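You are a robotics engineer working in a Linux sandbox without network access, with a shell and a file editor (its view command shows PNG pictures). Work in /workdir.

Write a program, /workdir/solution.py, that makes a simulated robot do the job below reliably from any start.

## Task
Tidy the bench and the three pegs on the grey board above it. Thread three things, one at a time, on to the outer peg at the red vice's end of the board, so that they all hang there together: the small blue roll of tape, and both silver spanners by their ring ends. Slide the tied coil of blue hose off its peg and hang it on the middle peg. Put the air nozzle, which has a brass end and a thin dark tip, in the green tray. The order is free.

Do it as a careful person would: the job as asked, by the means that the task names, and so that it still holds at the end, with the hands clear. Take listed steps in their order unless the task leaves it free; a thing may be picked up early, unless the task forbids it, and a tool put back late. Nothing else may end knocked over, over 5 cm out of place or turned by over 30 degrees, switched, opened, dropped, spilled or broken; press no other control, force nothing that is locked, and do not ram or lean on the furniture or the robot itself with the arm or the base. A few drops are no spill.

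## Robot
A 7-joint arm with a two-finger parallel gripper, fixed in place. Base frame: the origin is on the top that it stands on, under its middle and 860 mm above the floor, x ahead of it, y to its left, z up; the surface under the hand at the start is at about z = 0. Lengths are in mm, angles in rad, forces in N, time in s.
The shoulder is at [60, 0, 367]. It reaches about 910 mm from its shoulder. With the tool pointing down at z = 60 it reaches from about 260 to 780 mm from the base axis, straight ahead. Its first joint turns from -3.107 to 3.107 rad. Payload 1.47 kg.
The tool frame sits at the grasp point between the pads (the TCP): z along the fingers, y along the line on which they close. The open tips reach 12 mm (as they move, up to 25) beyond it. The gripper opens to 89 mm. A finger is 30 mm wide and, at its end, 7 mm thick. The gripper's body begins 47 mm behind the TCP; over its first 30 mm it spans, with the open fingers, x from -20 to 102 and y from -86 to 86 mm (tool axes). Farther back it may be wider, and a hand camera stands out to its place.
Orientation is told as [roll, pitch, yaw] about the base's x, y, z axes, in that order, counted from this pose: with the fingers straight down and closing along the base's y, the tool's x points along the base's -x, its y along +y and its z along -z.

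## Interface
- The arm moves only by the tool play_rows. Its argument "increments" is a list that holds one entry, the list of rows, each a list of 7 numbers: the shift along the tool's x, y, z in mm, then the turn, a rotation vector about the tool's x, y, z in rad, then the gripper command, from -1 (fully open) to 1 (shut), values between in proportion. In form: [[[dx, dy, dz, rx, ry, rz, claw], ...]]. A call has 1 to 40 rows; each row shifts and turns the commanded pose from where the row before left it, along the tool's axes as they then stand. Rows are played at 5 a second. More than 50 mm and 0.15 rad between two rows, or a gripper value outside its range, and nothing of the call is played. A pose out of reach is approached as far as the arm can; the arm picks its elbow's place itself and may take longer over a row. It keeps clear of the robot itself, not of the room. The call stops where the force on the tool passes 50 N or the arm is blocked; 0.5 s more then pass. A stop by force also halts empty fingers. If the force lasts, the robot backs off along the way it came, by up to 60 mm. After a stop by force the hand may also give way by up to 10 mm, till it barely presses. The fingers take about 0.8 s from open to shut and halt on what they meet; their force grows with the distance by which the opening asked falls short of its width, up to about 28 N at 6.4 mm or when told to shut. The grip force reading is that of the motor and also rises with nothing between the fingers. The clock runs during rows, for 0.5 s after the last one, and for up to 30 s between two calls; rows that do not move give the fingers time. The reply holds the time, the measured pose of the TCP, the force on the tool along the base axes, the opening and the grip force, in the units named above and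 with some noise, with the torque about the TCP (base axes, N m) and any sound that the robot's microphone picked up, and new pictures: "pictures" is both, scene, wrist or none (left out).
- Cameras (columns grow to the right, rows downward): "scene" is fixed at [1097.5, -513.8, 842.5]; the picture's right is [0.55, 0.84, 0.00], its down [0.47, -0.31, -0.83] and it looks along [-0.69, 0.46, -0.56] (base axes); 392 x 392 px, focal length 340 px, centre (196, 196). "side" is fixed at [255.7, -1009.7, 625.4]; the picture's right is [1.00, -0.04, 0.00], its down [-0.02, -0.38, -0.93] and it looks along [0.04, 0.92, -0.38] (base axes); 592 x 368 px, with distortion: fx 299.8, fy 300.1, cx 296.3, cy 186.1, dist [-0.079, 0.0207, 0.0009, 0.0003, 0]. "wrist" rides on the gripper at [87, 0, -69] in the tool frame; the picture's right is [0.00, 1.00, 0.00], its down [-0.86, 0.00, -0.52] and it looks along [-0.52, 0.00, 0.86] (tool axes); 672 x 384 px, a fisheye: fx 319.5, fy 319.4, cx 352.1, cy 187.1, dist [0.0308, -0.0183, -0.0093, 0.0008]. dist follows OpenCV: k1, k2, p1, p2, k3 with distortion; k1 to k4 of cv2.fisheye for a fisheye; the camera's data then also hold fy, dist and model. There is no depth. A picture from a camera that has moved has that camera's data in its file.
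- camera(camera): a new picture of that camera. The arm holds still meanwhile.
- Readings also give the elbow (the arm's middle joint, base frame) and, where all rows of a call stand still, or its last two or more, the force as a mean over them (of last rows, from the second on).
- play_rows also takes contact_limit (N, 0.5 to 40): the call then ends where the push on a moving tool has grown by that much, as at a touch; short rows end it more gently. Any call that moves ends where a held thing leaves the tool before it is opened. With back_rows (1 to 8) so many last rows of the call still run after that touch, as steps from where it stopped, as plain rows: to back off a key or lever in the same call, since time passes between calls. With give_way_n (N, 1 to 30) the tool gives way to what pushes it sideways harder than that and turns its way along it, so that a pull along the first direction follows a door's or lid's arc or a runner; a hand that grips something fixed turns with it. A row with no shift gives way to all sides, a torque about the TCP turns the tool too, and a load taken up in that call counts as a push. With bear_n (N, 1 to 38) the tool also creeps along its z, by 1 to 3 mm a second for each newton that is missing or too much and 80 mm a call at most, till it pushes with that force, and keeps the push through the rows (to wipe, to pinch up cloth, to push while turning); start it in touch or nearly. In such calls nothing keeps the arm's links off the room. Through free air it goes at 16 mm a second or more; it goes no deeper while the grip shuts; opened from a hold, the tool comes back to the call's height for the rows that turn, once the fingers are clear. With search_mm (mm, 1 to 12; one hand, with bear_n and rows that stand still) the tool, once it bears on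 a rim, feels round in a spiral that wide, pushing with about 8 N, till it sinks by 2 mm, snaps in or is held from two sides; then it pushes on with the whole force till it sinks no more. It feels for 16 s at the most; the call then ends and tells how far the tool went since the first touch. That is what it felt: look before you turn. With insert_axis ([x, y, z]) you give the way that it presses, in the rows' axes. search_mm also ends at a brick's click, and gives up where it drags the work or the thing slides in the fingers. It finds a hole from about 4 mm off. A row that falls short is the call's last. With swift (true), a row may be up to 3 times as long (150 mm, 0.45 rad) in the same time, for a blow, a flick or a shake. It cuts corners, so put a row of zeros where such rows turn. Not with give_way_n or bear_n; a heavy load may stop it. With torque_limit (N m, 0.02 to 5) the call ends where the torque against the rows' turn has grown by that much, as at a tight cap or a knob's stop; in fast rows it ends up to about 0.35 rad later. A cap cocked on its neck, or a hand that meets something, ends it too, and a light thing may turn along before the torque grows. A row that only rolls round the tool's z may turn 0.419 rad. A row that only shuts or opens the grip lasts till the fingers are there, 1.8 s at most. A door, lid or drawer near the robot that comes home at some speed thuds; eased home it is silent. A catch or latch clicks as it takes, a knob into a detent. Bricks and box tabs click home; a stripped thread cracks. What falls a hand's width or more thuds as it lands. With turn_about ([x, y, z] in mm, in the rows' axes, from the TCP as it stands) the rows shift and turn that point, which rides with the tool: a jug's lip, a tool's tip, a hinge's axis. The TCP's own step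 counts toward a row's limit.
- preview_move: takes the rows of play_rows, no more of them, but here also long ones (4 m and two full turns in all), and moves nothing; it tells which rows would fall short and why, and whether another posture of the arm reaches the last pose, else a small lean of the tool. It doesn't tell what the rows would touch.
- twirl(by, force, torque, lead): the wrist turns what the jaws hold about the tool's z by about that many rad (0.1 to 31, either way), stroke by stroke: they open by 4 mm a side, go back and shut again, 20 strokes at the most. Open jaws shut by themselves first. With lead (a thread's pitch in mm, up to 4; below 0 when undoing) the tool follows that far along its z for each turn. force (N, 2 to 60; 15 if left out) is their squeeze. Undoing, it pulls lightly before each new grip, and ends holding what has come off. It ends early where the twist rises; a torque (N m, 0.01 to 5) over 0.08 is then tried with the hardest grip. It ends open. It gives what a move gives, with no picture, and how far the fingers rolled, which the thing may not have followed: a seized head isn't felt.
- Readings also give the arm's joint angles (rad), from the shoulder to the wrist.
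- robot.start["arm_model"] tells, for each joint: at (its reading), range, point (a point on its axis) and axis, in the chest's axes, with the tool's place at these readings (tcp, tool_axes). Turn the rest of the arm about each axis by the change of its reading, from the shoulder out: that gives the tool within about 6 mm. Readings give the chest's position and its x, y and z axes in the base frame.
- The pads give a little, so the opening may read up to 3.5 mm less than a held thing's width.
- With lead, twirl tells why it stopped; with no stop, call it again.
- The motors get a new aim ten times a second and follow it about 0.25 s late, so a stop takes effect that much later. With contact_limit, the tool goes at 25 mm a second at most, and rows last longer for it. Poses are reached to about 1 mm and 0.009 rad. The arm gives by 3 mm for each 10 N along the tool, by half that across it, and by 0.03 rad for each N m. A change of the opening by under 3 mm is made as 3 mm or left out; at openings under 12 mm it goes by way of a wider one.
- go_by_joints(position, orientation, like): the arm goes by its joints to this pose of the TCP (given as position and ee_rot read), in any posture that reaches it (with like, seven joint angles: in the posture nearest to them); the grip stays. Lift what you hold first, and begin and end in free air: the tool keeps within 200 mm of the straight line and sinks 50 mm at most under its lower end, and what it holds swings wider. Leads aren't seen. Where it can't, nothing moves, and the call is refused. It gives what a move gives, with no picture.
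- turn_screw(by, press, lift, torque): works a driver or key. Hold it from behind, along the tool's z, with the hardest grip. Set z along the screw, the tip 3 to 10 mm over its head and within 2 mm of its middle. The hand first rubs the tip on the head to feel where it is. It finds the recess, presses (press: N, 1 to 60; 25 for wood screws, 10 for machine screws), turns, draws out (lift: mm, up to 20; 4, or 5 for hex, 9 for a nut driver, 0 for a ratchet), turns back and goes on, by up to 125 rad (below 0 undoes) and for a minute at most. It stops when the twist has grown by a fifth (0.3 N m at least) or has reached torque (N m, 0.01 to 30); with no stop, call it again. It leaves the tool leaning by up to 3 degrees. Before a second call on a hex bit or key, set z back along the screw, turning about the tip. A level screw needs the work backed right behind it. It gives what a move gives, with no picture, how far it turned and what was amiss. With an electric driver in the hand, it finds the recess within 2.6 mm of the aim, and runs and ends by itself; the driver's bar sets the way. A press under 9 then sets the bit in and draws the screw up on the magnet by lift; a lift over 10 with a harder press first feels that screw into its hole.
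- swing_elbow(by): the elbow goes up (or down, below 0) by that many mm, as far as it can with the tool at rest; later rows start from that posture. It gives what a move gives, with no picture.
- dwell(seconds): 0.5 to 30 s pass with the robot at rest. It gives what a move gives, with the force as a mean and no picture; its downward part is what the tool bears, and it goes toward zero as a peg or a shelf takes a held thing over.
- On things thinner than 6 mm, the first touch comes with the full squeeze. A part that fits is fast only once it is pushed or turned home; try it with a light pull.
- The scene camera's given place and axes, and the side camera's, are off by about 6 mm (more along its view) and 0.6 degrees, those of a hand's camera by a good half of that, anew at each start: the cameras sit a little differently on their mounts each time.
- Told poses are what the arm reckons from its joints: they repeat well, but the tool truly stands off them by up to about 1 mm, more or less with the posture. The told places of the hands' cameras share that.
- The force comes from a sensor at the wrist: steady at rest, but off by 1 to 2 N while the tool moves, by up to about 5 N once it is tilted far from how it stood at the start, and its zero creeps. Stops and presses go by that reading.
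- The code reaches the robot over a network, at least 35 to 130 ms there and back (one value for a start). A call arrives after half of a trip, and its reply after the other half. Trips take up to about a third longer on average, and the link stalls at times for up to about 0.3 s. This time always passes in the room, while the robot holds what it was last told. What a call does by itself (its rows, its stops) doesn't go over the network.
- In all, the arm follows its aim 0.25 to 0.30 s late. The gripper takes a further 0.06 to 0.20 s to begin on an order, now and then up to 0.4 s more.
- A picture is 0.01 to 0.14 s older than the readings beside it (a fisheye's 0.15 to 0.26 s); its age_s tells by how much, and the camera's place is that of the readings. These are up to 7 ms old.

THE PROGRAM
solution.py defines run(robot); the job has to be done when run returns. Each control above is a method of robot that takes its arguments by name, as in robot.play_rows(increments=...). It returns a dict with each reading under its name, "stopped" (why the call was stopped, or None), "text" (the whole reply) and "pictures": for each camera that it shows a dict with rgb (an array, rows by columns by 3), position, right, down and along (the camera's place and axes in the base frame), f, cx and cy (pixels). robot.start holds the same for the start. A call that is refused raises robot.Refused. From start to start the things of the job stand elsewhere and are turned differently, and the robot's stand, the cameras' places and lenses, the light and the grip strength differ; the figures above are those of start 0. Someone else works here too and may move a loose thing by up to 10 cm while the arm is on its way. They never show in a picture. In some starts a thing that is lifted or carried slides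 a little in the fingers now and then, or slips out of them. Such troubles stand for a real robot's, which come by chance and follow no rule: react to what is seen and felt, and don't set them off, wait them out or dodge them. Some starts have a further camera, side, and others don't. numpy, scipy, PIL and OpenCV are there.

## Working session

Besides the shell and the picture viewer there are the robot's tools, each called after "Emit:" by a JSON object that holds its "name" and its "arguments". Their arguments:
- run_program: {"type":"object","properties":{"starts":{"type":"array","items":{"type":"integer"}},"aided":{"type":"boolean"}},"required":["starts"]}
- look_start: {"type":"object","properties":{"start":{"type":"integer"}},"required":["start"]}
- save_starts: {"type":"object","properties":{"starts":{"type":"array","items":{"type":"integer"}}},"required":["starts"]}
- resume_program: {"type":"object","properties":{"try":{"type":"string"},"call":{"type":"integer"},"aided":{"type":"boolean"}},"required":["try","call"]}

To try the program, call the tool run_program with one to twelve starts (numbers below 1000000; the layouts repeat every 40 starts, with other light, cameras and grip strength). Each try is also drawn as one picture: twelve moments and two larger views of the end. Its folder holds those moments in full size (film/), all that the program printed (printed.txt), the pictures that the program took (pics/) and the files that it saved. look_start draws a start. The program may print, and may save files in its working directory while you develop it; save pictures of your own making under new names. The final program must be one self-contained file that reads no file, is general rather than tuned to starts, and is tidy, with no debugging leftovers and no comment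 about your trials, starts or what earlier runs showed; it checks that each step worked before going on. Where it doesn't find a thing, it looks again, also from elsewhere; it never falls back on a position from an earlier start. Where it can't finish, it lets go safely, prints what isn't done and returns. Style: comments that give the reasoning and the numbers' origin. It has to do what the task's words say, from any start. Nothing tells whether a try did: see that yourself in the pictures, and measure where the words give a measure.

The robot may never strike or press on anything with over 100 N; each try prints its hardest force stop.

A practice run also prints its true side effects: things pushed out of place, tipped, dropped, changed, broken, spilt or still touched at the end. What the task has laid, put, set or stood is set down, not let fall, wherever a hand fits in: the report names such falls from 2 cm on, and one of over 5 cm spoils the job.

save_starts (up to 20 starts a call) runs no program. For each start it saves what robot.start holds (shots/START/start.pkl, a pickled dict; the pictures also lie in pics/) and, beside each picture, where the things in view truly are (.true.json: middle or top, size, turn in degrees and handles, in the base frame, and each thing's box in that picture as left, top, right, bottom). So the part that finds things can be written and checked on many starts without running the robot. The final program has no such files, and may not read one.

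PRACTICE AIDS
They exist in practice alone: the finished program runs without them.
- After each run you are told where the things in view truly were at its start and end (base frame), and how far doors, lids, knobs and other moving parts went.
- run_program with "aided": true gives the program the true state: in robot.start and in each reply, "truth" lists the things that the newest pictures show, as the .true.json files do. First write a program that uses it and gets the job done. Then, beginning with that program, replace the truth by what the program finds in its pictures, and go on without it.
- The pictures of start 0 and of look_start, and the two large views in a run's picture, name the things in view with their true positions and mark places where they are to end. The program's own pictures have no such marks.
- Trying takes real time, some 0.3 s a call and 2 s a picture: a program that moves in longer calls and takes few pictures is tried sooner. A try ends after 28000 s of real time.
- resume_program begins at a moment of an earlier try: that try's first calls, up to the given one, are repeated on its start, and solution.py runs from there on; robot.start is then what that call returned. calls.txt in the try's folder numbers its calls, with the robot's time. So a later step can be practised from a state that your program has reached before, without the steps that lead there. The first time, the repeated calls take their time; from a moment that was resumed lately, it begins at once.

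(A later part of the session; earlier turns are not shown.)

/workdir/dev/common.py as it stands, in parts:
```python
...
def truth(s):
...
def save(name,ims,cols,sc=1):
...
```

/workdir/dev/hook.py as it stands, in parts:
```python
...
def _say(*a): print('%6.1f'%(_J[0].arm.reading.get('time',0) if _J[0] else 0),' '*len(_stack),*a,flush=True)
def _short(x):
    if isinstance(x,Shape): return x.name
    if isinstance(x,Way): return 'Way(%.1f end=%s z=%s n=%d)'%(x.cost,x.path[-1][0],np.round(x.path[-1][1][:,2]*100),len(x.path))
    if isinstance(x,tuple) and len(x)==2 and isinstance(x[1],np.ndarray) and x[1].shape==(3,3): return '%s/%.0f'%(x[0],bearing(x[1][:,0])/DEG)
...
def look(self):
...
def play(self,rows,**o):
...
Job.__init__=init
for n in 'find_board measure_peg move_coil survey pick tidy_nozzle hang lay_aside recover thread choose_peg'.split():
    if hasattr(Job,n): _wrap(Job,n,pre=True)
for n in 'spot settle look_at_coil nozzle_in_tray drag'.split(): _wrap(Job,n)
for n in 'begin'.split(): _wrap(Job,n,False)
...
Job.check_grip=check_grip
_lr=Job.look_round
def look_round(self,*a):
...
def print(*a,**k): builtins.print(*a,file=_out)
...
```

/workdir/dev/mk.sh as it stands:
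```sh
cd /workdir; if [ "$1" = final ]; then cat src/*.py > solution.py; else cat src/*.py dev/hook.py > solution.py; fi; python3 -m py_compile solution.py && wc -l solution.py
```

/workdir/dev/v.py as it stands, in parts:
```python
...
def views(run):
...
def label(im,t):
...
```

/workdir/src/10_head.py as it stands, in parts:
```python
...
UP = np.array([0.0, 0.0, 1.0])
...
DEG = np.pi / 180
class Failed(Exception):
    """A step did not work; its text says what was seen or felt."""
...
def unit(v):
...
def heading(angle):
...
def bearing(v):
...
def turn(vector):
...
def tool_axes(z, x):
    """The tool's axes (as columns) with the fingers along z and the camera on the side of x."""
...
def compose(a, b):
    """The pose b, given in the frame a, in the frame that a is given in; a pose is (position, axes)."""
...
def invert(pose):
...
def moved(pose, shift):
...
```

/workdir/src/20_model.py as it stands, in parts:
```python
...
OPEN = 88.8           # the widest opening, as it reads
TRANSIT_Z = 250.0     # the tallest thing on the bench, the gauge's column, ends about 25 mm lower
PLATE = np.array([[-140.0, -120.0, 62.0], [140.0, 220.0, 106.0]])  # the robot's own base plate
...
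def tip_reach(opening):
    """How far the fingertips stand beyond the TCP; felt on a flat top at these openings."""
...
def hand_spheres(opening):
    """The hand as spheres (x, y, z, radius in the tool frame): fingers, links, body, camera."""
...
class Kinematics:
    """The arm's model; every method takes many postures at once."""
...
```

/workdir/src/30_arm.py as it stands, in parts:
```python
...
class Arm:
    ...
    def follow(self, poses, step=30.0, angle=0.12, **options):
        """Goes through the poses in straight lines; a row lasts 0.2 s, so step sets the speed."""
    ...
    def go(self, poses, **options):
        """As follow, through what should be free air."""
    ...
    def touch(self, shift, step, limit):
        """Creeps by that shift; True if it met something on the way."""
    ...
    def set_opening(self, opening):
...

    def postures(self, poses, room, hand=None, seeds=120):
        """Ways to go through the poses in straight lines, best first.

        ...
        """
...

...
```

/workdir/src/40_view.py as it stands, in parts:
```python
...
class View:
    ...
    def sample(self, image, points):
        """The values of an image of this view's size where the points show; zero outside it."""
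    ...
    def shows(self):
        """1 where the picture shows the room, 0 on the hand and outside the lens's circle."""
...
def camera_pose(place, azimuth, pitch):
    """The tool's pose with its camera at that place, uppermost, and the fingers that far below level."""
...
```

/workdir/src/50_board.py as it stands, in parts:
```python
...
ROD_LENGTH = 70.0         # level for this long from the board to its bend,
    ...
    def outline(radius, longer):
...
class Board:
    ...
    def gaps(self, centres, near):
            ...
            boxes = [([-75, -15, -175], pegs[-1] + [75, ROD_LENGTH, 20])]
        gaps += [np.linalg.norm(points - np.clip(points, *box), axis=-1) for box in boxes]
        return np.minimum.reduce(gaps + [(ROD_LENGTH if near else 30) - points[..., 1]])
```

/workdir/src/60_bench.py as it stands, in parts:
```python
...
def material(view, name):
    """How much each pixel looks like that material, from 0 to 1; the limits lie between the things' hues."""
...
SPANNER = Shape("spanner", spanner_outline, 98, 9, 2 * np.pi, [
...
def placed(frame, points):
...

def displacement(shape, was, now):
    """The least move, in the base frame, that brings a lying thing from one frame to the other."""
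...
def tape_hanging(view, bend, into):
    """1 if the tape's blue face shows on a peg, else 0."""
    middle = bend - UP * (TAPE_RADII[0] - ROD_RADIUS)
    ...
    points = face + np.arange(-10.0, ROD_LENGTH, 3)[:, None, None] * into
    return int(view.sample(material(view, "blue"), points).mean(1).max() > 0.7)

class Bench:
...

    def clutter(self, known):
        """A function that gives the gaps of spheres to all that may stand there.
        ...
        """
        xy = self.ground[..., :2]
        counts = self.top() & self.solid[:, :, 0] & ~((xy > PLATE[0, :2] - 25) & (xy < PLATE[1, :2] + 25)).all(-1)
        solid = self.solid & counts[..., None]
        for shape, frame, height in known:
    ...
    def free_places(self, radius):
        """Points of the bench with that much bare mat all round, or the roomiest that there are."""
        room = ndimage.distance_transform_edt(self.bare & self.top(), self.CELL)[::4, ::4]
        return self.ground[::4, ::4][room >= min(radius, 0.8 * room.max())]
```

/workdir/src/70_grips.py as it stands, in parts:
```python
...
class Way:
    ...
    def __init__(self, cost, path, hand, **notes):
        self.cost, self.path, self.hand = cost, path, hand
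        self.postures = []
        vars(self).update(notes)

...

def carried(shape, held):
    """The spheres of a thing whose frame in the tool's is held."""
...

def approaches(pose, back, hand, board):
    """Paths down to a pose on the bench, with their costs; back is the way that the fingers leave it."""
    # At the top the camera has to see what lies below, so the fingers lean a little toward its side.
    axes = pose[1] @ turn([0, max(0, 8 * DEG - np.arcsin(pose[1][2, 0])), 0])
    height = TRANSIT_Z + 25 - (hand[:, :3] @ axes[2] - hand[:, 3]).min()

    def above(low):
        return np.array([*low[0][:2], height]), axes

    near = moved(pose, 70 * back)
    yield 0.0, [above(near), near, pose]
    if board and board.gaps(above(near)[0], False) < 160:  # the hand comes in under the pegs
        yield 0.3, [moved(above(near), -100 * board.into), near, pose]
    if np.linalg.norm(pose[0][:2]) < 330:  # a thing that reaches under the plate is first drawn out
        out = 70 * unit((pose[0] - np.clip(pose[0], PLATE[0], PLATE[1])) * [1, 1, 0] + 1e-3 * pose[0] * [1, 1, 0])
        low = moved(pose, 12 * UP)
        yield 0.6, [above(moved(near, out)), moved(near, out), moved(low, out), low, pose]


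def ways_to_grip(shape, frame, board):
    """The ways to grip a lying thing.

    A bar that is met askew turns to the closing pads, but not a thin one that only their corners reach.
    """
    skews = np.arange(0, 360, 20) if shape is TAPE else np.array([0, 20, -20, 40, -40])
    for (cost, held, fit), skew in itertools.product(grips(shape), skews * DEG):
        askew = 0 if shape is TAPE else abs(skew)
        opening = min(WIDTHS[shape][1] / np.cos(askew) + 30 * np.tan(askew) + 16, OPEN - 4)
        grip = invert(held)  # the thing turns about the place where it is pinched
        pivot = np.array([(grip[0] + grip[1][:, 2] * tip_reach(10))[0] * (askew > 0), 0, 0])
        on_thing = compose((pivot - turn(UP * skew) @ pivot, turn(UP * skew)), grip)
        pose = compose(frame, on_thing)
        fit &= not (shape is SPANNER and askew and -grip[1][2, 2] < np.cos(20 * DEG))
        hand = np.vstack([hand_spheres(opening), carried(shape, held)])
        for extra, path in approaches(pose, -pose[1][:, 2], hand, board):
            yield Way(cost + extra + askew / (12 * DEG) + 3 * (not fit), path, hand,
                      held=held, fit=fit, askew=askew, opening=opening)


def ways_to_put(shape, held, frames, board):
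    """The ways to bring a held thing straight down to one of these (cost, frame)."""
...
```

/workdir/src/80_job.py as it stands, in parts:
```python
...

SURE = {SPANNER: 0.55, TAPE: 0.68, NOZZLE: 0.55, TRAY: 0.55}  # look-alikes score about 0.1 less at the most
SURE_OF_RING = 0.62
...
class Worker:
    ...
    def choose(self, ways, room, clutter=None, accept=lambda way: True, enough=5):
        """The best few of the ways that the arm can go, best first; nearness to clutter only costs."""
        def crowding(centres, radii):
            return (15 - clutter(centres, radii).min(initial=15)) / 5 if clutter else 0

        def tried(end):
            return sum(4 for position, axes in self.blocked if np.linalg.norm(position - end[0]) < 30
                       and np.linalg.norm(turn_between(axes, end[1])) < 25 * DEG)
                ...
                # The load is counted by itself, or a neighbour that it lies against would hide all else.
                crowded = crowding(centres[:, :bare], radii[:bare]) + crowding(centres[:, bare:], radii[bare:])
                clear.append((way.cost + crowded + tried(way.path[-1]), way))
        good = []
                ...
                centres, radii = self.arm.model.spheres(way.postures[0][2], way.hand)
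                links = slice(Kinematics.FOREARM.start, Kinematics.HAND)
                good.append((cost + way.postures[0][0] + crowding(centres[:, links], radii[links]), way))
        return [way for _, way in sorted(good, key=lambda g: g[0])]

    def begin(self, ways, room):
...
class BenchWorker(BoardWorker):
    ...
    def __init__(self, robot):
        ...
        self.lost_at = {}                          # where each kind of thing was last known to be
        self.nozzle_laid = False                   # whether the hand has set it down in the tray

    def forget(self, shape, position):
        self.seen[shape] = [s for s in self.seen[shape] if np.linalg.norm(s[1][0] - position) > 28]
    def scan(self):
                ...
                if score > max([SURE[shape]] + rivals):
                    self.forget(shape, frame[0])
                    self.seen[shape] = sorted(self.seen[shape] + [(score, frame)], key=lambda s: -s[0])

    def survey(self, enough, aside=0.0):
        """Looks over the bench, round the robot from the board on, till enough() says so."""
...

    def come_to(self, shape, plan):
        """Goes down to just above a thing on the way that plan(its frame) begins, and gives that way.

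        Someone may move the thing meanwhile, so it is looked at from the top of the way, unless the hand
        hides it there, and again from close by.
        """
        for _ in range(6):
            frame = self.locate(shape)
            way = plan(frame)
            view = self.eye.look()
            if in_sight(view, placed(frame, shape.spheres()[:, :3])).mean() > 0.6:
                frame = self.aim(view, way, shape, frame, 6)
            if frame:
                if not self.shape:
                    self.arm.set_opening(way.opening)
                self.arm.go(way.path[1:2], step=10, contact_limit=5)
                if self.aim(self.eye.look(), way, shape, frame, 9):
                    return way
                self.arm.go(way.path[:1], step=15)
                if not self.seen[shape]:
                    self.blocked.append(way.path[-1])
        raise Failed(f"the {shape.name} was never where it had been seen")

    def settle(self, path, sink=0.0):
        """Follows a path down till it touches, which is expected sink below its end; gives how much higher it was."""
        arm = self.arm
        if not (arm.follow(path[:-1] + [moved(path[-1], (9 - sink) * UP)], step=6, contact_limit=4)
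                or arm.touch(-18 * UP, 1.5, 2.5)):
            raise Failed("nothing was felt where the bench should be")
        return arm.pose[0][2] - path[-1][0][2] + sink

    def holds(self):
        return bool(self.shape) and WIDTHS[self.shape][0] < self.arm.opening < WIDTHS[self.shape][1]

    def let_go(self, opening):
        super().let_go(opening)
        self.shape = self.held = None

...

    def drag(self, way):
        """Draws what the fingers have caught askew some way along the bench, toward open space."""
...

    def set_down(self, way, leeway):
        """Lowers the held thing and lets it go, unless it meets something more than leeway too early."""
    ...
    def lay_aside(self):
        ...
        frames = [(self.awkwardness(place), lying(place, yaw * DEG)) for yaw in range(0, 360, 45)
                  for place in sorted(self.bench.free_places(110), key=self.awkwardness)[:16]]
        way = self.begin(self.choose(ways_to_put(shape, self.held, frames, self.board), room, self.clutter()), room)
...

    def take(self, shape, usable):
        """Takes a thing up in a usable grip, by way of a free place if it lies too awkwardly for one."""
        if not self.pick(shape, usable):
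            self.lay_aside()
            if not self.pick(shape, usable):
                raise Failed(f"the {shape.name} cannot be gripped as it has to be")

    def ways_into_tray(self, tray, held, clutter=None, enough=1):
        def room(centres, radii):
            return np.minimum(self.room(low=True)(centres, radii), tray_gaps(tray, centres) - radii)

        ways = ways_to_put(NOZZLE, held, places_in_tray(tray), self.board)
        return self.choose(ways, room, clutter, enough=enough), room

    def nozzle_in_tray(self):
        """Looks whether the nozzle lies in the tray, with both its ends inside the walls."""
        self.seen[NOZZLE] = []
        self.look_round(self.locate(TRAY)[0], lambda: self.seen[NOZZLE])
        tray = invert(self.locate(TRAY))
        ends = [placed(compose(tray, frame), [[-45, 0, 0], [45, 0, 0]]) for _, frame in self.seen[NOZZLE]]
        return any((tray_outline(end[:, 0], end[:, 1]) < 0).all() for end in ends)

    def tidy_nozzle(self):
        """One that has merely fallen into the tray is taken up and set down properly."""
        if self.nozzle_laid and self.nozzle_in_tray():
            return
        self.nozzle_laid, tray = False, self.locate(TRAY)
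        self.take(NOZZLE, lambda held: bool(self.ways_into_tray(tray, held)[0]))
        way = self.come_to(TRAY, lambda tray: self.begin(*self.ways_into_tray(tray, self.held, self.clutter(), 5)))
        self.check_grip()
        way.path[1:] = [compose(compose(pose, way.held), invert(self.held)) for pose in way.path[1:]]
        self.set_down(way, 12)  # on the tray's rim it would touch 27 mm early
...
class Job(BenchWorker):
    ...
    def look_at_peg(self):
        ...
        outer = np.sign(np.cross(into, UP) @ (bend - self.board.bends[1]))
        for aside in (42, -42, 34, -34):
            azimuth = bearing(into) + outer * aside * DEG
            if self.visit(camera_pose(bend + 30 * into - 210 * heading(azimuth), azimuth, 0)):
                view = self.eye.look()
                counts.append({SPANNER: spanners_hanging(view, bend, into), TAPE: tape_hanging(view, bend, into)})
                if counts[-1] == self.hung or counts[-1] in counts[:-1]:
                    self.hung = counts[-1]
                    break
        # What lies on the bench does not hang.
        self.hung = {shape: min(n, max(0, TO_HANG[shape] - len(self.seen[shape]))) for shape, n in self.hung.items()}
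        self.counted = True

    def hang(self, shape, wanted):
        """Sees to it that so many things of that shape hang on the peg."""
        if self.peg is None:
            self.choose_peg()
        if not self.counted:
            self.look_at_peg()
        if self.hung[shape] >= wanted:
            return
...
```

```bash
cd /workdir; for s in 17 34; do echo == $s; awk '/> tidy_nozzle/{f=1} /> hang\(spanner 1/{if(f)exit} f' runs/013_start$s/log.txt | cut -c1-200 | grep -v "round \["; done
```

```text
== 17
 161.4  > tidy_nozzle()
 161.4   > pick(nozzle )
 172.1    begin() = Way(4.7 end=[ 307.3 -769.8   29.5] z=[  1. -71. -71.] n=3) 
 173.7    spot( nozzle [ 304.5 -795.7    0. ]/-109) = [ 305.1 -794.6    0. ]/-111 
 186.0    spot( nozzle [ 305.1 -794.6    0. ]/-111) = [ 303.1 -796.4    0. ]/-111 
 191.9     stop: stopped in row 7: the force on the tool changed by as much as was aske F [-0.3  0.5  0.4] at [ 306.3 -771.4   27.8]
 191.9    settle([[ 306.4 -770.6   29.5]/-91] 2.56) = 0.87 
 198.4    grip nozzle True w 11.6 moved [-0.4 -1.3 -0.4] [-0.   0.   1.6]
 202.3   pick(nozzle ) = True 
 206.2   begin() = Way(1.8 end=[  14.5 -647.1   44.1] z=[-14. -57. -81.] n=3) 
 217.3   spot( tray [  10.4 -668.9    0. ]/120) = [  10.2 -667.3    0. ]/120 
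 218.6   grip nozzle True w 11.6 moved [-0.2  0.  -0.2] [-0.   0.   0.1]
 224.9   ! settle([[  14.4 -645.8   44. ]/-104]) Failed('nothing was felt where the bench should be')
 224.9  ! tidy_nozzle() Failed('nothing was felt where the bench should be')
 224.9  > recover()
 237.7   > lay_aside()
 246.9    begin() = Way(1.9 end=[ 166.5 -224.5   29.5] z=[ 71.  -2. -71.] n=3) 
 261.0     stop: stopped in row 8: the force on the tool changed by as much as was aske F [ 0.7  0.8 -1.2] at [ 166.7 -224.6   29.4]
 261.0    settle([[ 166.5 -224.5   29.5]/-2]) = -0.10 
 266.7  > tidy_nozzle()
 266.7   > pick(nozzle )
 277.3    begin() = Way(0.6 end=[ 192.  -224.    26.3] z=[   0.    0. -100.] n=5) 
 278.1    spot( nozzle [ 192. -224.    0.]/0) = [ 190.6 -221.3    0. ]/-1 
 289.8    spot( nozzle [ 190.6 -221.3    0. ]/-1) = [ 188.5 -221.2    0. ]/-2 
 296.3     stop: stopped in row 23: the force on the tool changed by as much as was ask F [ 0.4 -0.2  0.6] at [ 188.8 -221.8   35.5]
 296.3    settle([[ 218.  -284.7   38.3]/-2 [ 188.5 -221.2   38.3]/-2 [ 188.5 -221.2   26.3]/-2] 1.85) = 11.05 
 296.3   ! pick(nozzle ) Failed('the fingers came down on something beside the nozzle')
 296.3  ! tidy_nozzle() Failed('the fingers came down on something beside the nozzle')
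 296.3  > recover()
 312.1  > tidy_nozzle()
 312.1   > pick(nozzle )
 324.7    begin() = Way(1.4 end=[ 189.3 -221.3   29.3] z=[-26.   1. -97.] n=3) 
 325.6    spot( nozzle [ 188.5 -221.2    0. ]/-2) = [ 182.6 -194.7    0. ]/1 
 329.1    begin() = Way(1.3 end=[ 182.6 -194.7   26.3] z=[   0.    0. -100.] n=5) 
 329.9    spot( nozzle [ 182.6 -194.7    0. ]/1) = [ 183.  -194.8    0. ]/2 
 341.8    spot( nozzle [ 183.  -194.8    0. ]/2) = [ 185.  -194.2    0. ]/3 
 348.2     stop: stopped in row 23: the force on the tool changed by as much as was ask F [-0.1 -0.9  1.6] at [ 185.3 -196.4   38. ]
 348.2    settle([[ 221.1 -254.2   38.3]/-177 [ 185.  -194.2   38.3]/-177 [ 185.  -194.2   26.3]/-177] 1.85) = 13.55 
 348.2   ! pick(nozzle ) Failed('the fingers came down on something beside the nozzle')
 348.2  ! tidy_nozzle() Failed('the fingers came down on something beside the nozzle')
 348.2  > recover()
 364.0  > tidy_nozzle()
 364.0   > pick(nozzle )
 378.0    begin() = Way(0.4 end=[ 207.  -193.1   26.3] z=[   0.    0. -100.] n=3) 
 378.8    spot( nozzle [ 185.  -194.2    0. ]/3) = [ 166.8 -166.9    0. ]/7 
 384.2    begin() = Way(1.1 end=[ 189.4 -164.1   29.3] z=[-26.  -3. -97.] n=3) 
 385.0    spot( nozzle [ 166.8 -166.9    0. ]/7) = [ 166.4 -166.8    0. ]/7 
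 397.7    spot( nozzle [ 166.4 -166.8    0. ]/7) = [ 163.6 -167.7    0. ]/6 
 403.1     stop: stopped in row 6: the force on the tool changed by as much as was aske F [-0.4  0.   0.4] at [ 186.3 -166.5   30.7]
 403.1    settle([[ 186.2 -165.2   29.3]/6] 1.82) = 3.20 
 409.4    grip nozzle True w 14.4 moved [ 4.3 -1.5 -1.2] [0.  0.  0.3]
 413.3   pick(nozzle ) = True cpu6
 424.9   begin() = Way(0.0 end=[  -6.6 -660.    32.3] z=[ 25.  -8. -97.] n=3) 
 425.8   spot( tray [  10.2 -667.3    0. ]/120) = [   7.  -670.2    0. ]/120 
 436.6   spot( tray [   7.  -670.2    0. ]/120) = [   8.1 -669.8    0. ]/120 
 438.0   grip nozzle True w 14.1 moved [ 3.7 -0.3 -1. ] [ 0.   0.  -0.3]
 442.9    stop: stopped in row 6: the force on the tool changed by as much as was aske F [0.5 0.  0.7] at [  -4.9 -664.    37.5]
 442.9   settle([[  -5.  -663.6   32.3]/162]) = 5.18 
 458.4   nozzle_in_tray() = True cpu4
== 34
 155.1  > tidy_nozzle()
 155.1   > pick(nozzle )
 168.4    begin() = Way(6.3 end=[554.  196.3  29.5] z=[ 70.  13. -71.] n=3) 
 170.0    spot( nozzle [545.  214.5   0. ]/-29) = [544.1 213.7   0. ]/-30 
 177.4    stop: stopped in row 13: the force on the tool changed by as much as was ask F [ 1.9 -4.9 -3.1] at [468.8 149.2 195.8]
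 177.4   ! pick(nozzle ) Failed("stopped in row 13: the force on the tool changed by as much as was asked; the commanded pose now lies on the row's line, as far along as the tool got")
 177.4  ! tidy_nozzle() Failed("stopped in row 13: the force on the tool changed by as much as was asked; the commanded pose now lies on the row's line, as far along as the tool got")
 177.4  > recover()
 183.6  > tidy_nozzle()
 183.6   > pick(nozzle )
 189.9    begin() = Way(6.3 end=[553.  195.5  29.5] z=[ 70.  13. -71.] n=3) 
 190.8    spot( nozzle [544.1 213.7   0. ]/-30) = [544.8 213.4   0. ]/-29 
 198.3    stop: stopped in row 14: the force on the tool changed by as much as was ask F [ 2.2 -5.  -1.9] at [471.5 149.8 189.1]
 198.3   ! pick(nozzle ) Failed("stopped in row 14: the force on the tool changed by as much as was asked; the commanded pose now lies on the row's line, as far along as the tool got")
 198.3  ! tidy_nozzle() Failed("stopped in row 14: the force on the tool changed by as much as was asked; the commanded pose now lies on the row's line, as far along as the tool got")
 198.3  > recover()
 205.0  > tidy_nozzle()
 205.0   > pick(nozzle )
 213.1    begin() = Way(6.3 end=[553.9 195.3  29.5] z=[ 69.  13. -71.] n=3) 
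 213.9    spot( nozzle [544.8 213.4   0. ]/-29) = [544.2 213.6   0. ]/-30 
 221.6    stop: stopped in row 14: the force on the tool changed by as much as was ask F [ 2.2 -4.3 -2.5] at [471.4 149.7 187.6]
 221.6   ! pick(nozzle ) Failed("stopped in row 14: the force on the tool changed by as much as was asked; the commanded pose now lies on the row's line, as far along as the tool got")
 221.6  ! tidy_nozzle() Failed("stopped in row 14: the force on the tool changed by as much as was asked; the commanded pose now lies on the row's line, as far along as the tool got")
 221.6  > recover()
 228.9  > tidy_nozzle()
 228.9   > pick(nozzle )
 236.6    begin() = Way(5.0 end=[519.2 221.   29.5] z=[ 70. -12. -71.] n=3) 
 237.3    spot( nozzle [544.2 213.6   0. ]/-30) = [545.9 213.1   0. ]/-29 
 250.2    spot( nozzle [545.9 213.1   0. ]/-29) = [546.  211.7   0. ]/-30 
 255.9     stop: stopped in row 8: the force on the tool changed by as much as was aske F [-0.7 -2.  -0.3] at [521.3 218.9  27. ]
 255.9    settle([[521.1 219.   29.5]/-10] 2.56) = 0.07 
 262.3    grip nozzle True w 12.0 moved [-0.4 -0.8 -0.4] [ 0.  -0.   2.2]
 266.5   pick(nozzle ) = True 
 272.0   begin() = Way(1.8 end=[ 278.9 -356.6   44.1] z=[-43. -40. -81.] n=3) 
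 273.6   spot( tray [ 263.3 -372.2    0. ]/87) = [ 262.3 -375.1    0. ]/87 
 283.3   spot( tray [ 262.3 -375.1    0. ]/87) = [ 262.1 -373.5    0. ]/87 
 284.6   grip nozzle True w 12.0 moved [-0.7 -0.9 -0.7] [-0.  -0.  -3.2]
 290.7   ! settle([[ 275.3 -357.    43.9]/-134]) Failed('nothing was felt where the bench should be')
 290.7  ! tidy_nozzle() Failed('nothing was felt where the bench should be')
 290.7  > recover()
 303.2   > lay_aside()
 313.6    begin() = Way(1.0 end=[583.3  -2.2  29.5] z=[ 71.   1. -71.] n=3) 
 327.7     stop: stopped in row 9: the force on the tool changed by as much as was aske F [-0.8 -2.3 -0.5] at [583.1  -2.3  29.7]
 327.7    settle([[583.3  -2.2  29.5]/1]) = 0.20 
 333.6  > tidy_nozzle()
 333.6   > pick(nozzle )
 341.6    begin() = Way(0.0 end=[608.    0.   26.3] z=[   0.    0. -100.] n=3) 
 342.4    spot( nozzle [608.   0.   0.]/0) = [608.    1.1   0. ]/2 
 353.9    spot( nozzle [608.    1.1   0. ]/2) = [606.6   0.4   0. ]/2 
 359.7     stop: stopped in row 9: the force on the tool changed by as much as was aske F [-0.5 -0.9  0.1] at [607.    0.4  24.7]
 359.7    settle([[606.6   0.4  26.3]/2] 1.85) = 0.25 
 366.0    grip nozzle True w 12.0 moved [-0.5  0.1 -0. ] [-0. -0.  1.]
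 369.7   pick(nozzle ) = True 
 374.4   begin() = Way(0.0 end=[ 262.5 -373.9   29.3] z=[  -0.    0. -100.] n=3) 
 376.1   spot( tray [ 262.1 -373.5    0. ]/87) = [ 262.4 -373.4    0. ]/88 
 386.7   spot( tray [ 262.4 -373.4    0. ]/88) = [ 260.1 -372.5    0. ]/88 
 388.1   grip nozzle True w 12.0 moved [-0.3 -0.9  0. ] [ 0.  0. -1.]
 393.4    stop: stopped in row 8: the force on the tool changed by as much as was aske F [-0.5 -0.1  0.3] at [ 260.5 -374.5   30.9]
 393.4   settle([[ 260.  -373.7   29.3]/-50]) = 1.60 
 403.3   nozzle_in_tray() = True cpu5
```

```bash
cd /workdir; cat > dev/t.py <<'E'
exec(open('/workdir/dev/v.py').read())
A=views('013_start11'); B=views('013_start34')
print([ (i,v.tag.split('/')[-1],round(v.d['time'])) for i,v in enumerate(B)][12:30])
save('/workdir/dev/a.png',[label(A[36].rgb*1.2,'11:36'),label(B[20].rgb*1.2,'34:20'),label(B[23].rgb*1.2,'34:23'),label(B[24].rgb*1.2,'34:24')],2,1)
E
python3 dev/t.py
```

```text
[(12, 'look_at_coil', 101), (13, 'survey', 112), (14, 'survey', 120), (15, 'survey', 129), (16, 'survey', 136), (17, 'survey', 148), (18, 'survey', 155), (19, 'pick', 170), (20, 'pick', 191), (21, 'pick', 214), (22, 'pick', 237), (23, 'pick', 250), (24, 'pick', 262), (25, 'tidy_nozzle', 274), (26, 'tidy_nozzle', 283), (27, 'tidy_nozzle', 285), (28, 'pick', 342), (29, 'pick', 354)]
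```

View /workdir/dev/a.png

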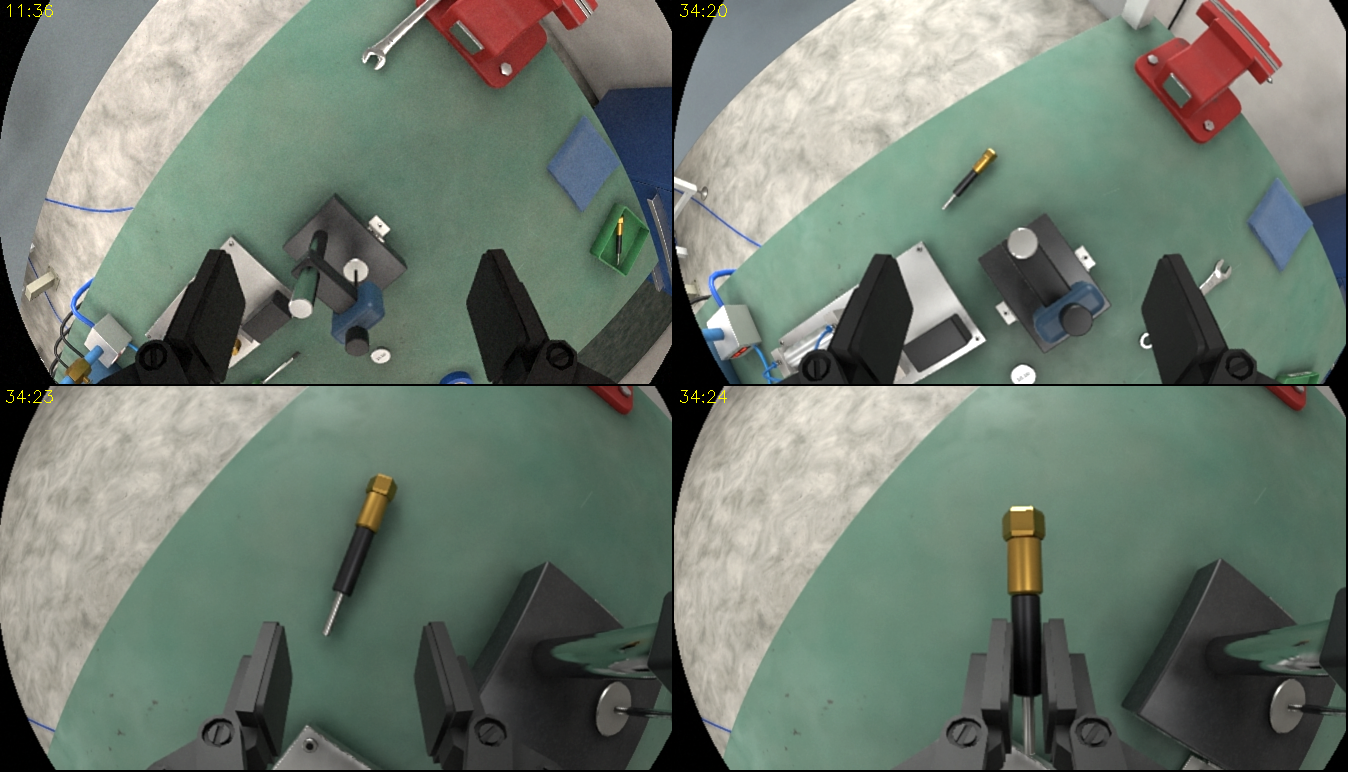

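```bash
cd /workdir; cat > dev/t.py <<'E'
import re,glob,numpy as np
for f in sorted(glob.glob('/workdir/runs/01[0-3]*/log.txt')):
    L=open(f).read().splitlines(); sp=z=None
    for i,l in enumerate(L):
        m=re.search(r'begin\(\) = Way.*z=\[(.*?)\]',l)
        if m: z=[float(x) for x in m.group(1).split()]
        m=re.search(r'spot\( (spanner|nozzle) .*= \[(.*?)\]/(-?\d+)',l)
        if m: sp=(m.group(1),m.group(2),int(m.group(3)))
        m=re.search(r'settle\(.*\]/(-?\d+)\] \d.*= (.*)',l)
        if m and sp:
            d=(int(m.group(1))-sp[2]+90)%180-90
            if abs(d)>5: print(f[14:26],sp,'skew',d,'lean %.0f'%np.degrees(np.arccos(-z[2]/100)),m.group(2),[x.strip()[6:70].strip() for x in L[i+1:i+4] if '!' in x or ' grip ' in x][:1])
            sp=None
E
python3 dev/t.py; python3 - <<'E'
exec(open('/workdir/dev/common.py').read())
T=truth(11)
for k,v in T.items(): print(k,[(t.get('centre',t.get('top')),t.get('size')) for t in v][:3])
E
```

```text
013_start17/ ('nozzle', ' 303.1 -796.4    0. ', -111) skew 20 lean 45 0.87  ['grip nozzle True w 11.6 moved [-0.4 -1.3 -0.4] [-0.   0.   1.']
013_start20/ ('spanner', '181.1  77.8   0. ', 95) skew 20 lean 57 0.27  ['grip spanner True w 13.7 moved [-1.3  3.6 -1.2] [ 0. -1.  0.]']
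013_start28/ ('spanner', '175.2 158.    0. ', -99) skew -40 lean 30 -0.12  ["! pick(spanner ) Failed('the fingers have not got the spanner"]
013_start28/ ('spanner', '176.2 170.7   0. ', -111) skew -40 lean 14 0.15  ["! pick(spanner ) Failed('the fingers have not got the spanner"]
013_start28/ ('spanner', '168.  185.4   0. ', -121) skew -20 lean 14 0.02  ["! pick(spanner ) Failed('the fingers have not got the spanner"]
013_start28/ ('spanner', '162.5 197.9   0. ', -126) skew 40 lean 14 -0.05  ["! pick(spanner ) Failed('the fingers have not got the spanner"]
013_start28/ ('spanner', '138.7 192.4   0. ', -118) skew -40 lean 57 0.18  ["! pick(spanner ) Failed('the fingers have not got the spanner"]
013_start28/ ('spanner', '149.8 169.    0. ', -123) skew -40 lean 57 -0.22  ["! pick(spanner ) Failed('the fingers have not got the spanner"]
013_start28/ ('spanner', '155.5 154.6   0. ', -128) skew -20 lean 30 0.06  ['grip spanner False w 13.9 moved [0. 0. 0.] [0. 0. 0.]']
013_start34/ ('nozzle', '546.  211.7   0. ', -30) skew 20 lean 45 0.07  ['grip nozzle True w 12.0 moved [-0.4 -0.8 -0.4] [ 0.  -0.   2.']
013_start39/ ('nozzle', '366.7 486.8   0. ', -39) skew 20 lean 30 17.30  ["! pick(nozzle ) Failed('the fingers came down on something bes"]
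013_start39/ ('spanner', '191.3 149.6   0. ', 108) skew 20 lean 14 -0.18  ["! pick(spanner ) Failed('the fingers have not got the spanner"]
013_start39/ ('spanner', '204.  158.5   0. ', 113) skew 20 lean 14 0.32  ["! pick(spanner ) Failed('the fingers have not got the spanner"]
013_start39/ ('spanner', '204.2 155.2   0. ', 122) skew 40 lean 14 -0.15  ["! pick(spanner ) Failed('the fingers have not got the spanner"]
brass air nozzle [([283.0, -426.0, 7.0], [100.0, 16.0, 18.0])]
green pass tray [([28.0, -635.0, 15.0], [110.0, 100.0, 30.0])]
insulating tape [([37.0, -239.0, 10.0], [62.0, 62.0, 19.0])]
middle peg [([580.0, -260.0, 463.0], [8.0, 70.0])]
right peg [([580.0, -420.0, 463.0], [8.0, 70.0])]
spanner [([68.0, -514.0, 4.0], [174.0, 30.0, 9.0]), ([134.0, -171.0, 4.0], [174.0, 30.0, 9.0])]
tied hose coil [([582.0, -100.0, 405.0], [131.0, 131.0, 8.0])]
```

```bash
cd /workdir; cp -r src dev/src_013; python3 - <<'E'
import re
def sub(f,a,b,n=1):
    s=open(f).read(); assert s.count(a)>=1,(f,a); open(f,'w').write(s.replace(a,b) if n==0 else s.replace(a,b,n))
# ---- arm: gentle closing
sub('src/30_arm.py','''    def postures(self''','''    def shut(self):
        """Shuts by 5 mm at a time: at full speed, a finger that rode up on something would strike a blow."""
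        self.claw = 1.0
        self.play([[0.0] * 6 + [float(1 - 2 * opening / OPEN)] for opening in np.arange(self.opening - 5, 12, -5)]
                  + [[0.0] * 6 + [self.claw]])
        return self.opening

    def postures(self''')
# ---- board: the space under its lower edge is open
sub('src/50_board.py','''        gaps += [np.linalg.norm(points - np.clip(points, *box), axis=-1) for box in boxes]
        return np.minimum.reduce(gaps + [(ROD_LENGTH if near else 30) - points[..., 1]])''',
'''        # The board ends about 210 mm below its pegs.
        boxes.append(([-2000, ROD_LENGTH - (0 if near else 15), -260], [2000, 2000, 2000]))
        return np.minimum.reduce(gaps + [np.linalg.norm(points - np.clip(points, *box), axis=-1) for box in boxes])''')
# ---- bench
sub('src/60_bench.py','''    """1 if the tape's blue face shows on a peg, else 0."""''','''    """1 if the tape's blue face shows on a peg, else 0; spanners before it hide up to half of it."""''')
sub('src/60_bench.py','.mean(1).max() > 0.7)','.mean(1).max() > 0.35)')
sub('src/60_bench.py','''    def clutter(self, known):''','''    def on_top(self, points):
        cells = np.round((points - self.points[0, 0, 0])[:, :2] / self.CELL).astype(int)
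        return self.top()[tuple(np.clip(cells, 0, len(self.bare) - 1).T)]

    def under_plate(self):
        xy = self.ground[..., :2]
        return ((xy > PLATE[0, :2] - 25) & (xy < PLATE[1, :2] + 25)).all(-1)

    def clutter(self, known):''')
sub('src/60_bench.py','''        xy = self.ground[..., :2]
        counts = self.top() & self.solid[:, :, 0] & ~((xy > PLATE[0, :2] - 25) & (xy < PLATE[1, :2] + 25)).all(-1)
        solid = self.solid & counts[..., None]''','''        solid = self.solid & (self.top() & self.solid[:, :, 0] & ~self.under_plate())[..., None]''')
sub('src/60_bench.py','distance_transform_edt(self.bare & self.top(), self.CELL)','distance_transform_edt(self.bare & self.top() & ~self.under_plate(), self.CELL)')
sub('src/60_bench.py','''def displacement(shape''','''def overlap(shape, frame, point):
    """Whether a thing seen at that point would have to be the one that lies in that frame."""
    x, y, _ = (point - frame[0]) @ frame[1]
    return np.hypot(x, y) < 28 or shape.outline(x, y) < 10


def displacement(shape''')
# ---- grips
s=open('src/70_grips.py').read()
a=s.index('def approaches('); b=s.index('def ways_to_put(')
s=s[:a]+'''def approaches(pose, back, hand, board):
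    """Paths down to a pose on the bench, with their costs; back is the way that the fingers leave it."""
    # At the top the camera has to see what lies below, so the fingers lean a little toward its side.
    axes = pose[1] @ turn([0, max(0, 8 * DEG - np.arcsin(pose[1][2, 0])), 0])
    height = TRANSIT_Z + 25 - (hand[:, :3] @ axes[2] - hand[:, 3]).min()

    def above(low):
        return np.array([*low[0][:2], height]), axes

    near = moved(pose, 70 * back)
    yield 0.0, [above(near), near, pose]
    if board and board.gaps(above(near)[0], False) < 160:  # the hand comes in under the pegs
        yield 0.3, [moved(above(near), -100 * board.into), near, pose]
    if np.linalg.norm(pose[0][:2]) < 330:  # a thing that reaches under the plate is first drawn out
        out = 70 * unit((pose[0] - np.clip(pose[0], PLATE[0], PLATE[1])) * [1, 1, 0] + 1e-3 * pose[0] * [1, 1, 0])
        low = moved(pose, 26 * back)  # so that the fingertips pass over it on the way in
        yield 0.6, [above(moved(near, out)), moved(near, out), moved(low, out), low, pose]


def ways_to_grip(shape, frame, board):
    """The ways to grip a lying thing.

    The nozzle turns to pads that meet it askew; the flat spanner only to upright ones, as others ride over it.
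    """
    skews = np.arange(0, 360, 20) if shape is TAPE else np.array([0, 20, -20])
    for (cost, held, fit), skew in itertools.product(grips(shape), skews * DEG):
        askew, grip = 0 if shape is TAPE else abs(skew), invert(held)
        if shape is SPANNER and askew and grip[1][2, 2] > -0.999:
            continue
        opening = min(WIDTHS[shape][1] / np.cos(askew) + 30 * np.tan(askew) + 16, OPEN - 4)
        pinch = np.array([(grip[0] + grip[1][:, 2] * tip_reach(10))[0] * (askew > 0), 0, 0])  # it turns about this
        pose = compose(frame, compose((pinch - turn(UP * skew) @ pinch, turn(UP * skew)), grip))
        hand = np.vstack([hand_spheres(opening), carried(shape, held)])
        for extra, path in approaches(pose, -pose[1][:, 2], hand, board):
            yield Way(cost + extra + askew / (10 * DEG) + 3 * (not fit), path, hand,
                      held=held, fit=fit, opening=opening)


def ways_to_rake(shape, frame, board):
    """The ways to set the open fingers down behind a long thing and to draw it, broadside on, along the bench.

    Leaning like a hoe, they reach under the robot's plate and under the board, where no grip has room.
    """
    opening, hand = 50, hand_spheres(50)
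    for side, skew, along, lean in itertools.product((90, -90), (0, 25, -25), (0, 0.3, -0.3), (0, 30, 45, 55, -30)):
        out = frame[1] @ heading((side + skew) * DEG)
        axes = tool_axes(-UP, out if lean < 0 else -out) @ turn([0, lean * DEG, 0])
        corner = axes @ [15 if lean < 0 else -15, 0, tip_reach(opening)]  # the lowest one, which goes first
        behind = 14 + shape.thickness * np.tan(abs(lean) * DEG) + 36 * np.tan(abs(skew) * DEG)
        pose = (placed(frame, [along * shape.radius, 0, 0]) - behind * out - corner, axes)
        for extra, path in approaches(pose, -axes[:, 2], hand, board):
            yield Way(4.5 + extra + abs(skew) / 25 + 3 * abs(along) + abs(lean) / 40,
                      path + [moved(pose, (behind + 70) * out)], hand, held=None, fit=False, opening=opening)


'''+s[b:]
s=s.replace('''def carried(shape, held):''','''def crowding(clutter, centres, radii):
    """What it costs to bring spheres that near to the clutter: nothing from 15 mm on, 3 where they touch."""
    return (15 - clutter(centres, radii).min(initial=15)) / 5 if clutter else 0


def carried(shape, held):''')
s=s.replace('''        self.postures = []
''','''        self.postures, self.crowded = [], 0
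''')
open('src/70_grips.py','w').write(s)

f='src/80_job.py'
sub(f,'NOZZLE: 0.55, TRAY','NOZZLE: 0.63, TRAY')
sub(f,'''        def crowding(centres, radii):
            return (15 - clutter(centres, radii).min(initial=15)) / 5 if clutter else 0

        def tried(end):
            return sum(4 for''','''        def tried(end):
            return sum(6 for''')
sub(f,'''                crowded = crowding(centres[:, :bare], radii[:bare]) + crowding(centres[:, bare:], radii[bare:])
                clear.append((way.cost + crowded + tried(way.path[-1]), way))''','''                way.crowded = crowding(clutter, centres[:, :bare], radii[:bare])
                load = crowding(clutter, centres[:, bare:], radii[bare:])
                clear.append((way.cost + way.crowded + load + tried(way.path[-1]), way))''')
sub(f,'''                links = slice(Kinematics.FOREARM.start, Kinematics.HAND)
                good.append((cost + way.postures[0][0] + crowding(centres[:, links], radii[links]), way))''','''                links = slice(Kinematics.FOREARM.start, Kinematics.HAND)
                crowded = crowding(clutter, centres[:, links], radii[links])
                way.crowded = max(way.crowded, crowded)
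                good.append((cost + way.postures[0][0] + crowded, way))''')
s=open(f).read()
a=s.index('    def forget(self'); b=s.index('    def survey(self')
s=s[:a]+'''    def forget(self, shape, frame):
        self.seen[shape] = [s for s in self.seen[shape] if not overlap(shape, frame, s[1][0])]

    def scan(self):
        """Looks, notes all that shows on the bench, and forgets what has left bare mat in its place."""
        if not self.shape and self.arm.claw > -1:
            self.arm.set_opening(OPEN)  # which takes the fingers out of the middle of the picture
        view = self.eye.look()
        self.bench.add(view)
        bare = material(view, "bare") * view.shows()
        for shape in SURE:
            self.seen[shape] = [(score, frame) for score, frame in self.seen[shape]
                                if view.sample(bare, placed(frame, shape.spheres()[:, :3])).mean() < 0.85]
            for score, frame in find_lying(view, shape):
                rivals = [s for s, f in self.seen[shape] if overlap(shape, frame, f[0])]
                if score > max([SURE[shape]] + rivals):
                    self.forget(shape, frame)
                    self.seen[shape] = sorted(self.seen[shape] + [(score, frame)], key=lambda s: -s[0])

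'''+s[b:]
s=s.replace('self.forget(shape, frame[0])','self.forget(shape, frame)')
a=s.index('    def come_to(self'); b=s.index('    def holds(self')
s=s[:a]+'''    def come_to(self, shape, plan):
        """Goes down to just above a thing, on one of the ways that plan(its frame) gives with their room.

        Someone may move the thing meanwhile, so it is looked at from the top of the way, unless the hand
        hides it there, and again from close by.
        """
        for _ in range(7):
            frame = self.locate(shape)
            ways, room = plan(frame)
            if (not ways or ways[0].crowded > 2) and all(np.linalg.norm(p - frame[0]) > 100 for p in self.studied):
                self.studied.append(frame[0])  # more views cut the clutter down to its true size
                self.look_round(frame[0], lambda: False)
                continue
            way = self.begin(ways, room)
            view = self.eye.look()
            if in_sight(view, placed(frame, shape.spheres()[:, :3])).mean() > 0.6:
                frame = self.aim(view, way, shape, frame, 6)
            if frame:
                if not self.shape:
                    self.arm.set_opening(way.opening)
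                self.arm.go(way.path[1:2], step=10, contact_limit=5)
                if self.aim(self.eye.look(), way, shape, frame, 9):
                    return way
                self.arm.go(way.path[:1], step=15)
                if not self.seen[shape]:
                    self.blocked.append(way.path[-1])
        raise Failed(f"the {shape.name} was never where it had been seen")

    def settle(self, path, sink=0.0):
        """Follows a path down till it touches, which is expected sink below its end; gives how much higher it was."""
        arm = self.arm
        if not (arm.follow(path[:-1] + [moved(path[-1], (9 - sink) * UP)], step=6, contact_limit=4)
                or arm.touch(-30 * UP, 1.5, 2.5)):
            raise Failed("nothing was felt where the bench should be")
        return arm.pose[0][2] - path[-1][0][2] + sink

'''+s[b:]
s=s.replace('''        self.nozzle_laid = False  ''','''        self.studied = []                          # the places that have been looked at from all round
        self.nozzle_laid = False  ''')
a=s.index('    def drag(self'); b=s.index('    def set_down(self')
s=s[:a]+'''    def useful_rakes(self, shape, frame, clutter):
        """The ways to rake a thing that leave it on the bench, with the cost of where they take it."""
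        spheres = shape.spheres()
        for way in ways_to_rake(shape, frame, self.board) if shape is not TAPE else ():
            draw = 75 * unit(way.path[-1][0] - way.path[-2][0])
            swept = np.array([placed(moved(frame, share * draw), spheres[:, :3]) for share in (0.3, 0.65, 1)])
            way.cost += 2 * (self.awkwardness(frame[0] + draw) - self.awkwardness(frame[0]))
            way.cost += crowding(clutter, swept, spheres[:, 3])
            if self.bench.on_top(swept[-1]).all():
                yield way

    def rake(self, shape, way):
        arm, draw = self.arm, way.path[-1][0] - way.path[-2][0]
        if self.settle(way.path[2:-1]) > 4:
            raise Failed(f"the fingers came down on something behind the {shape.name}")
        arm.follow([moved(arm.pose, 1.5 * UP)])
        if arm.touch(draw, 5, 6):
            self.blocked.append(way.path[-1])
        arm.go([moved(arm.pose, 25 * UP - 5 * unit(draw)), *way.path[1::-1]], step=12, contact_limit=8)
        self.way, frame = None, self.seen[shape].pop(0)[1]
        self.look_round(frame[0] + draw, lambda: any(np.linalg.norm(f[0] - frame[0]) < 150 for _, f in self.seen[shape]))

    def grip(self, shape, way):
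        arm = self.arm
        # The fingertips move forward as they close; open, they touch the bench that much lower.
        sink = 1 - (tip_reach(np.mean(WIDTHS[shape])) - tip_reach(way.opening)) * way.path[-1][1][2, 2]
        if self.settle(way.path[2:], sink) > 11:  # it may lie on a rag or in the tray
            raise Failed(f"the fingers came down on something beside the {shape.name}")
        arm.follow([moved(arm.pose, max(sink, 1) * UP)])
        if not WIDTHS[shape][0] < arm.shut() < WIDTHS[shape][1]:
            raise Failed(f"the fingers stand {arm.opening:.0f} mm apart, so they have not got the {shape.name}")
        self.seen[shape].pop(0)
        self.shape, self.held, arm.load = shape, way.held, carried(shape, way.held)
        arm.go(way.path[-2:0:-1], step=8, contact_limit=8)
        self.check_grip()
        arm.go(way.path[:1], step=15)

'''+s[b:]
a=s.index('    def take(self'); b=s.index('    def ways_into_tray(self')
s=s[:a]+'''    def take(self, shape, usable):
        """Takes a thing up in a grip that usable(its frame in the tool's) accepts.

        Where it lies too awkwardly for that, it is first raked into the open, or gripped anyhow and laid there.
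        """
        room, verdicts = self.room(low=True), {}

        def accept(way):
            key = way.fit and way.held[0].tobytes() + way.held[1].tobytes()
            if key not in verdicts:
                verdicts[key] = not way.fit or usable(way.held)
            return verdicts[key]

        def plan(frame):
            self.arm.set_opening(OPEN)
            clutter = self.clutter(frame)
            ways = [*ways_to_grip(shape, frame, self.board), *self.useful_rakes(shape, frame, clutter)]
            return self.choose(ways, room, clutter, accept), room

        for _ in range(4):
            way = self.come_to(shape, plan)
            if way.held is None:
                self.rake(shape, way)
                continue
            self.grip(shape, way)
            if way.fit:
                return
            self.lay_aside()
        raise Failed(f"the {shape.name} cannot be gripped as it has to be")

'''+s[b:]
s=s.replace('sorted(self.bench.free_places(110), key=self.awkwardness)[:16]]','sorted(self.bench.free_places(shape.radius + 15), key=self.awkwardness)[:32:2]]')
s=s.replace('lambda tray: self.begin(*self.ways_into_tray(tray, self.held, self.clutter(), 5)))','lambda tray: self.ways_into_tray(tray, self.held, self.clutter(), 5))')
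a=s.index('        for aside in (42, -42, 34, -34):'); b=s.index('    def hang(self')
s=s[:a]+'''        for aside in (42, -42, 34, -34):
            azimuth = bearing(into) + outer * aside * DEG
            place = bend + 30 * into - 210 * heading(azimuth)
            if any(self.visit(camera_pose(place, azimuth, pitch * DEG)) for pitch in (-8, 0)):
                view = self.eye.look()
                counts.append({SPANNER: spanners_hanging(view, bend, into), TAPE: tape_hanging(view, bend, into)})
                if counts[-1] == self.hung or counts[-1] in counts[:-1]:
                    self.hung = counts[-1]
                    break
        for shape, wanted in TO_HANG.items():  # what still shows on the bench does not hang
            if self.hung[shape] + len(self.seen[shape]) > wanted:
                places, self.seen[shape] = [frame[0] for _, frame in self.seen[shape]], []
                for place in places:
                    self.look_round(place, lambda: True)
                plain = sum(score > SURE[shape] + 0.1 for score, _ in self.seen[shape])
                self.hung[shape] = min(self.hung[shape], max(wanted - plain, 0))
        self.counted = True

'''+s[b:]
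open(f,'w').write(s)
h=open('dev/hook.py').read()
h=h.replace("survey pick tidy_nozzle","survey take rake tidy_nozzle").replace("'spot settle look_at_coil nozzle_in_tray drag'","'settle look_at_coil nozzle_in_tray'")
h=h.replace("return 'Way(%.1f end=%s z=%s n=%d)'%(x.cost,x.path[-1][0],np.round(x.path[-1][1][:,2]*100),len(x.path))","return 'Way(%.1f cr%.1f end=%s z=%s x%.0f n=%d%s)'%(x.cost,x.crowded,x.path[-1][0],np.round(x.path[-1][1][:,2]*100),bearing(x.path[-1][1][:,0])/DEG,len(x.path),' RAKE' if getattr(x,'held',0) is None else ' unfit' if getattr(x,'fit',1)==False else '')")
h=h.replace("_lr=Job.look_round","""_sp=Job.spot
def spot(self,v,shape,frame):
    r=_sp(self,v,shape,frame); _say('spot',shape.name,_short(frame),'->',_short(r),'%.2f'%self.seen[shape][0][0] if r else ''); return r
Job.spot=spot
_lr=Job.look_round""")
open('dev/hook.py','w').write(h)
E
sh dev/mk.sh; grep -n "def top" -A8 src/60_bench.py
```

```text
1856 solution.py
252:    def top(self):
253-        """The cells of the bench's top: the hull of the largest bare patch, as the floor has green specks."""
254-        patches = ndimage.label(ndimage.binary_opening(~self.solid[:, :, 0], np.ones((5, 5))))[0]
255-        cells = np.argwhere(patches == 1 + np.argmax(np.bincount(patches.ravel(), minlength=2)[1:]))
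256-        top = np.zeros(patches.shape, np.uint8)
257-        if len(cells):
258-            cv2.fillConvexPoly(top, cv2.convexHull(cells[:, ::-1].astype(np.int32)), 1)
259-        return ndimage.binary_erosion(top, iterations=3)
260-
```

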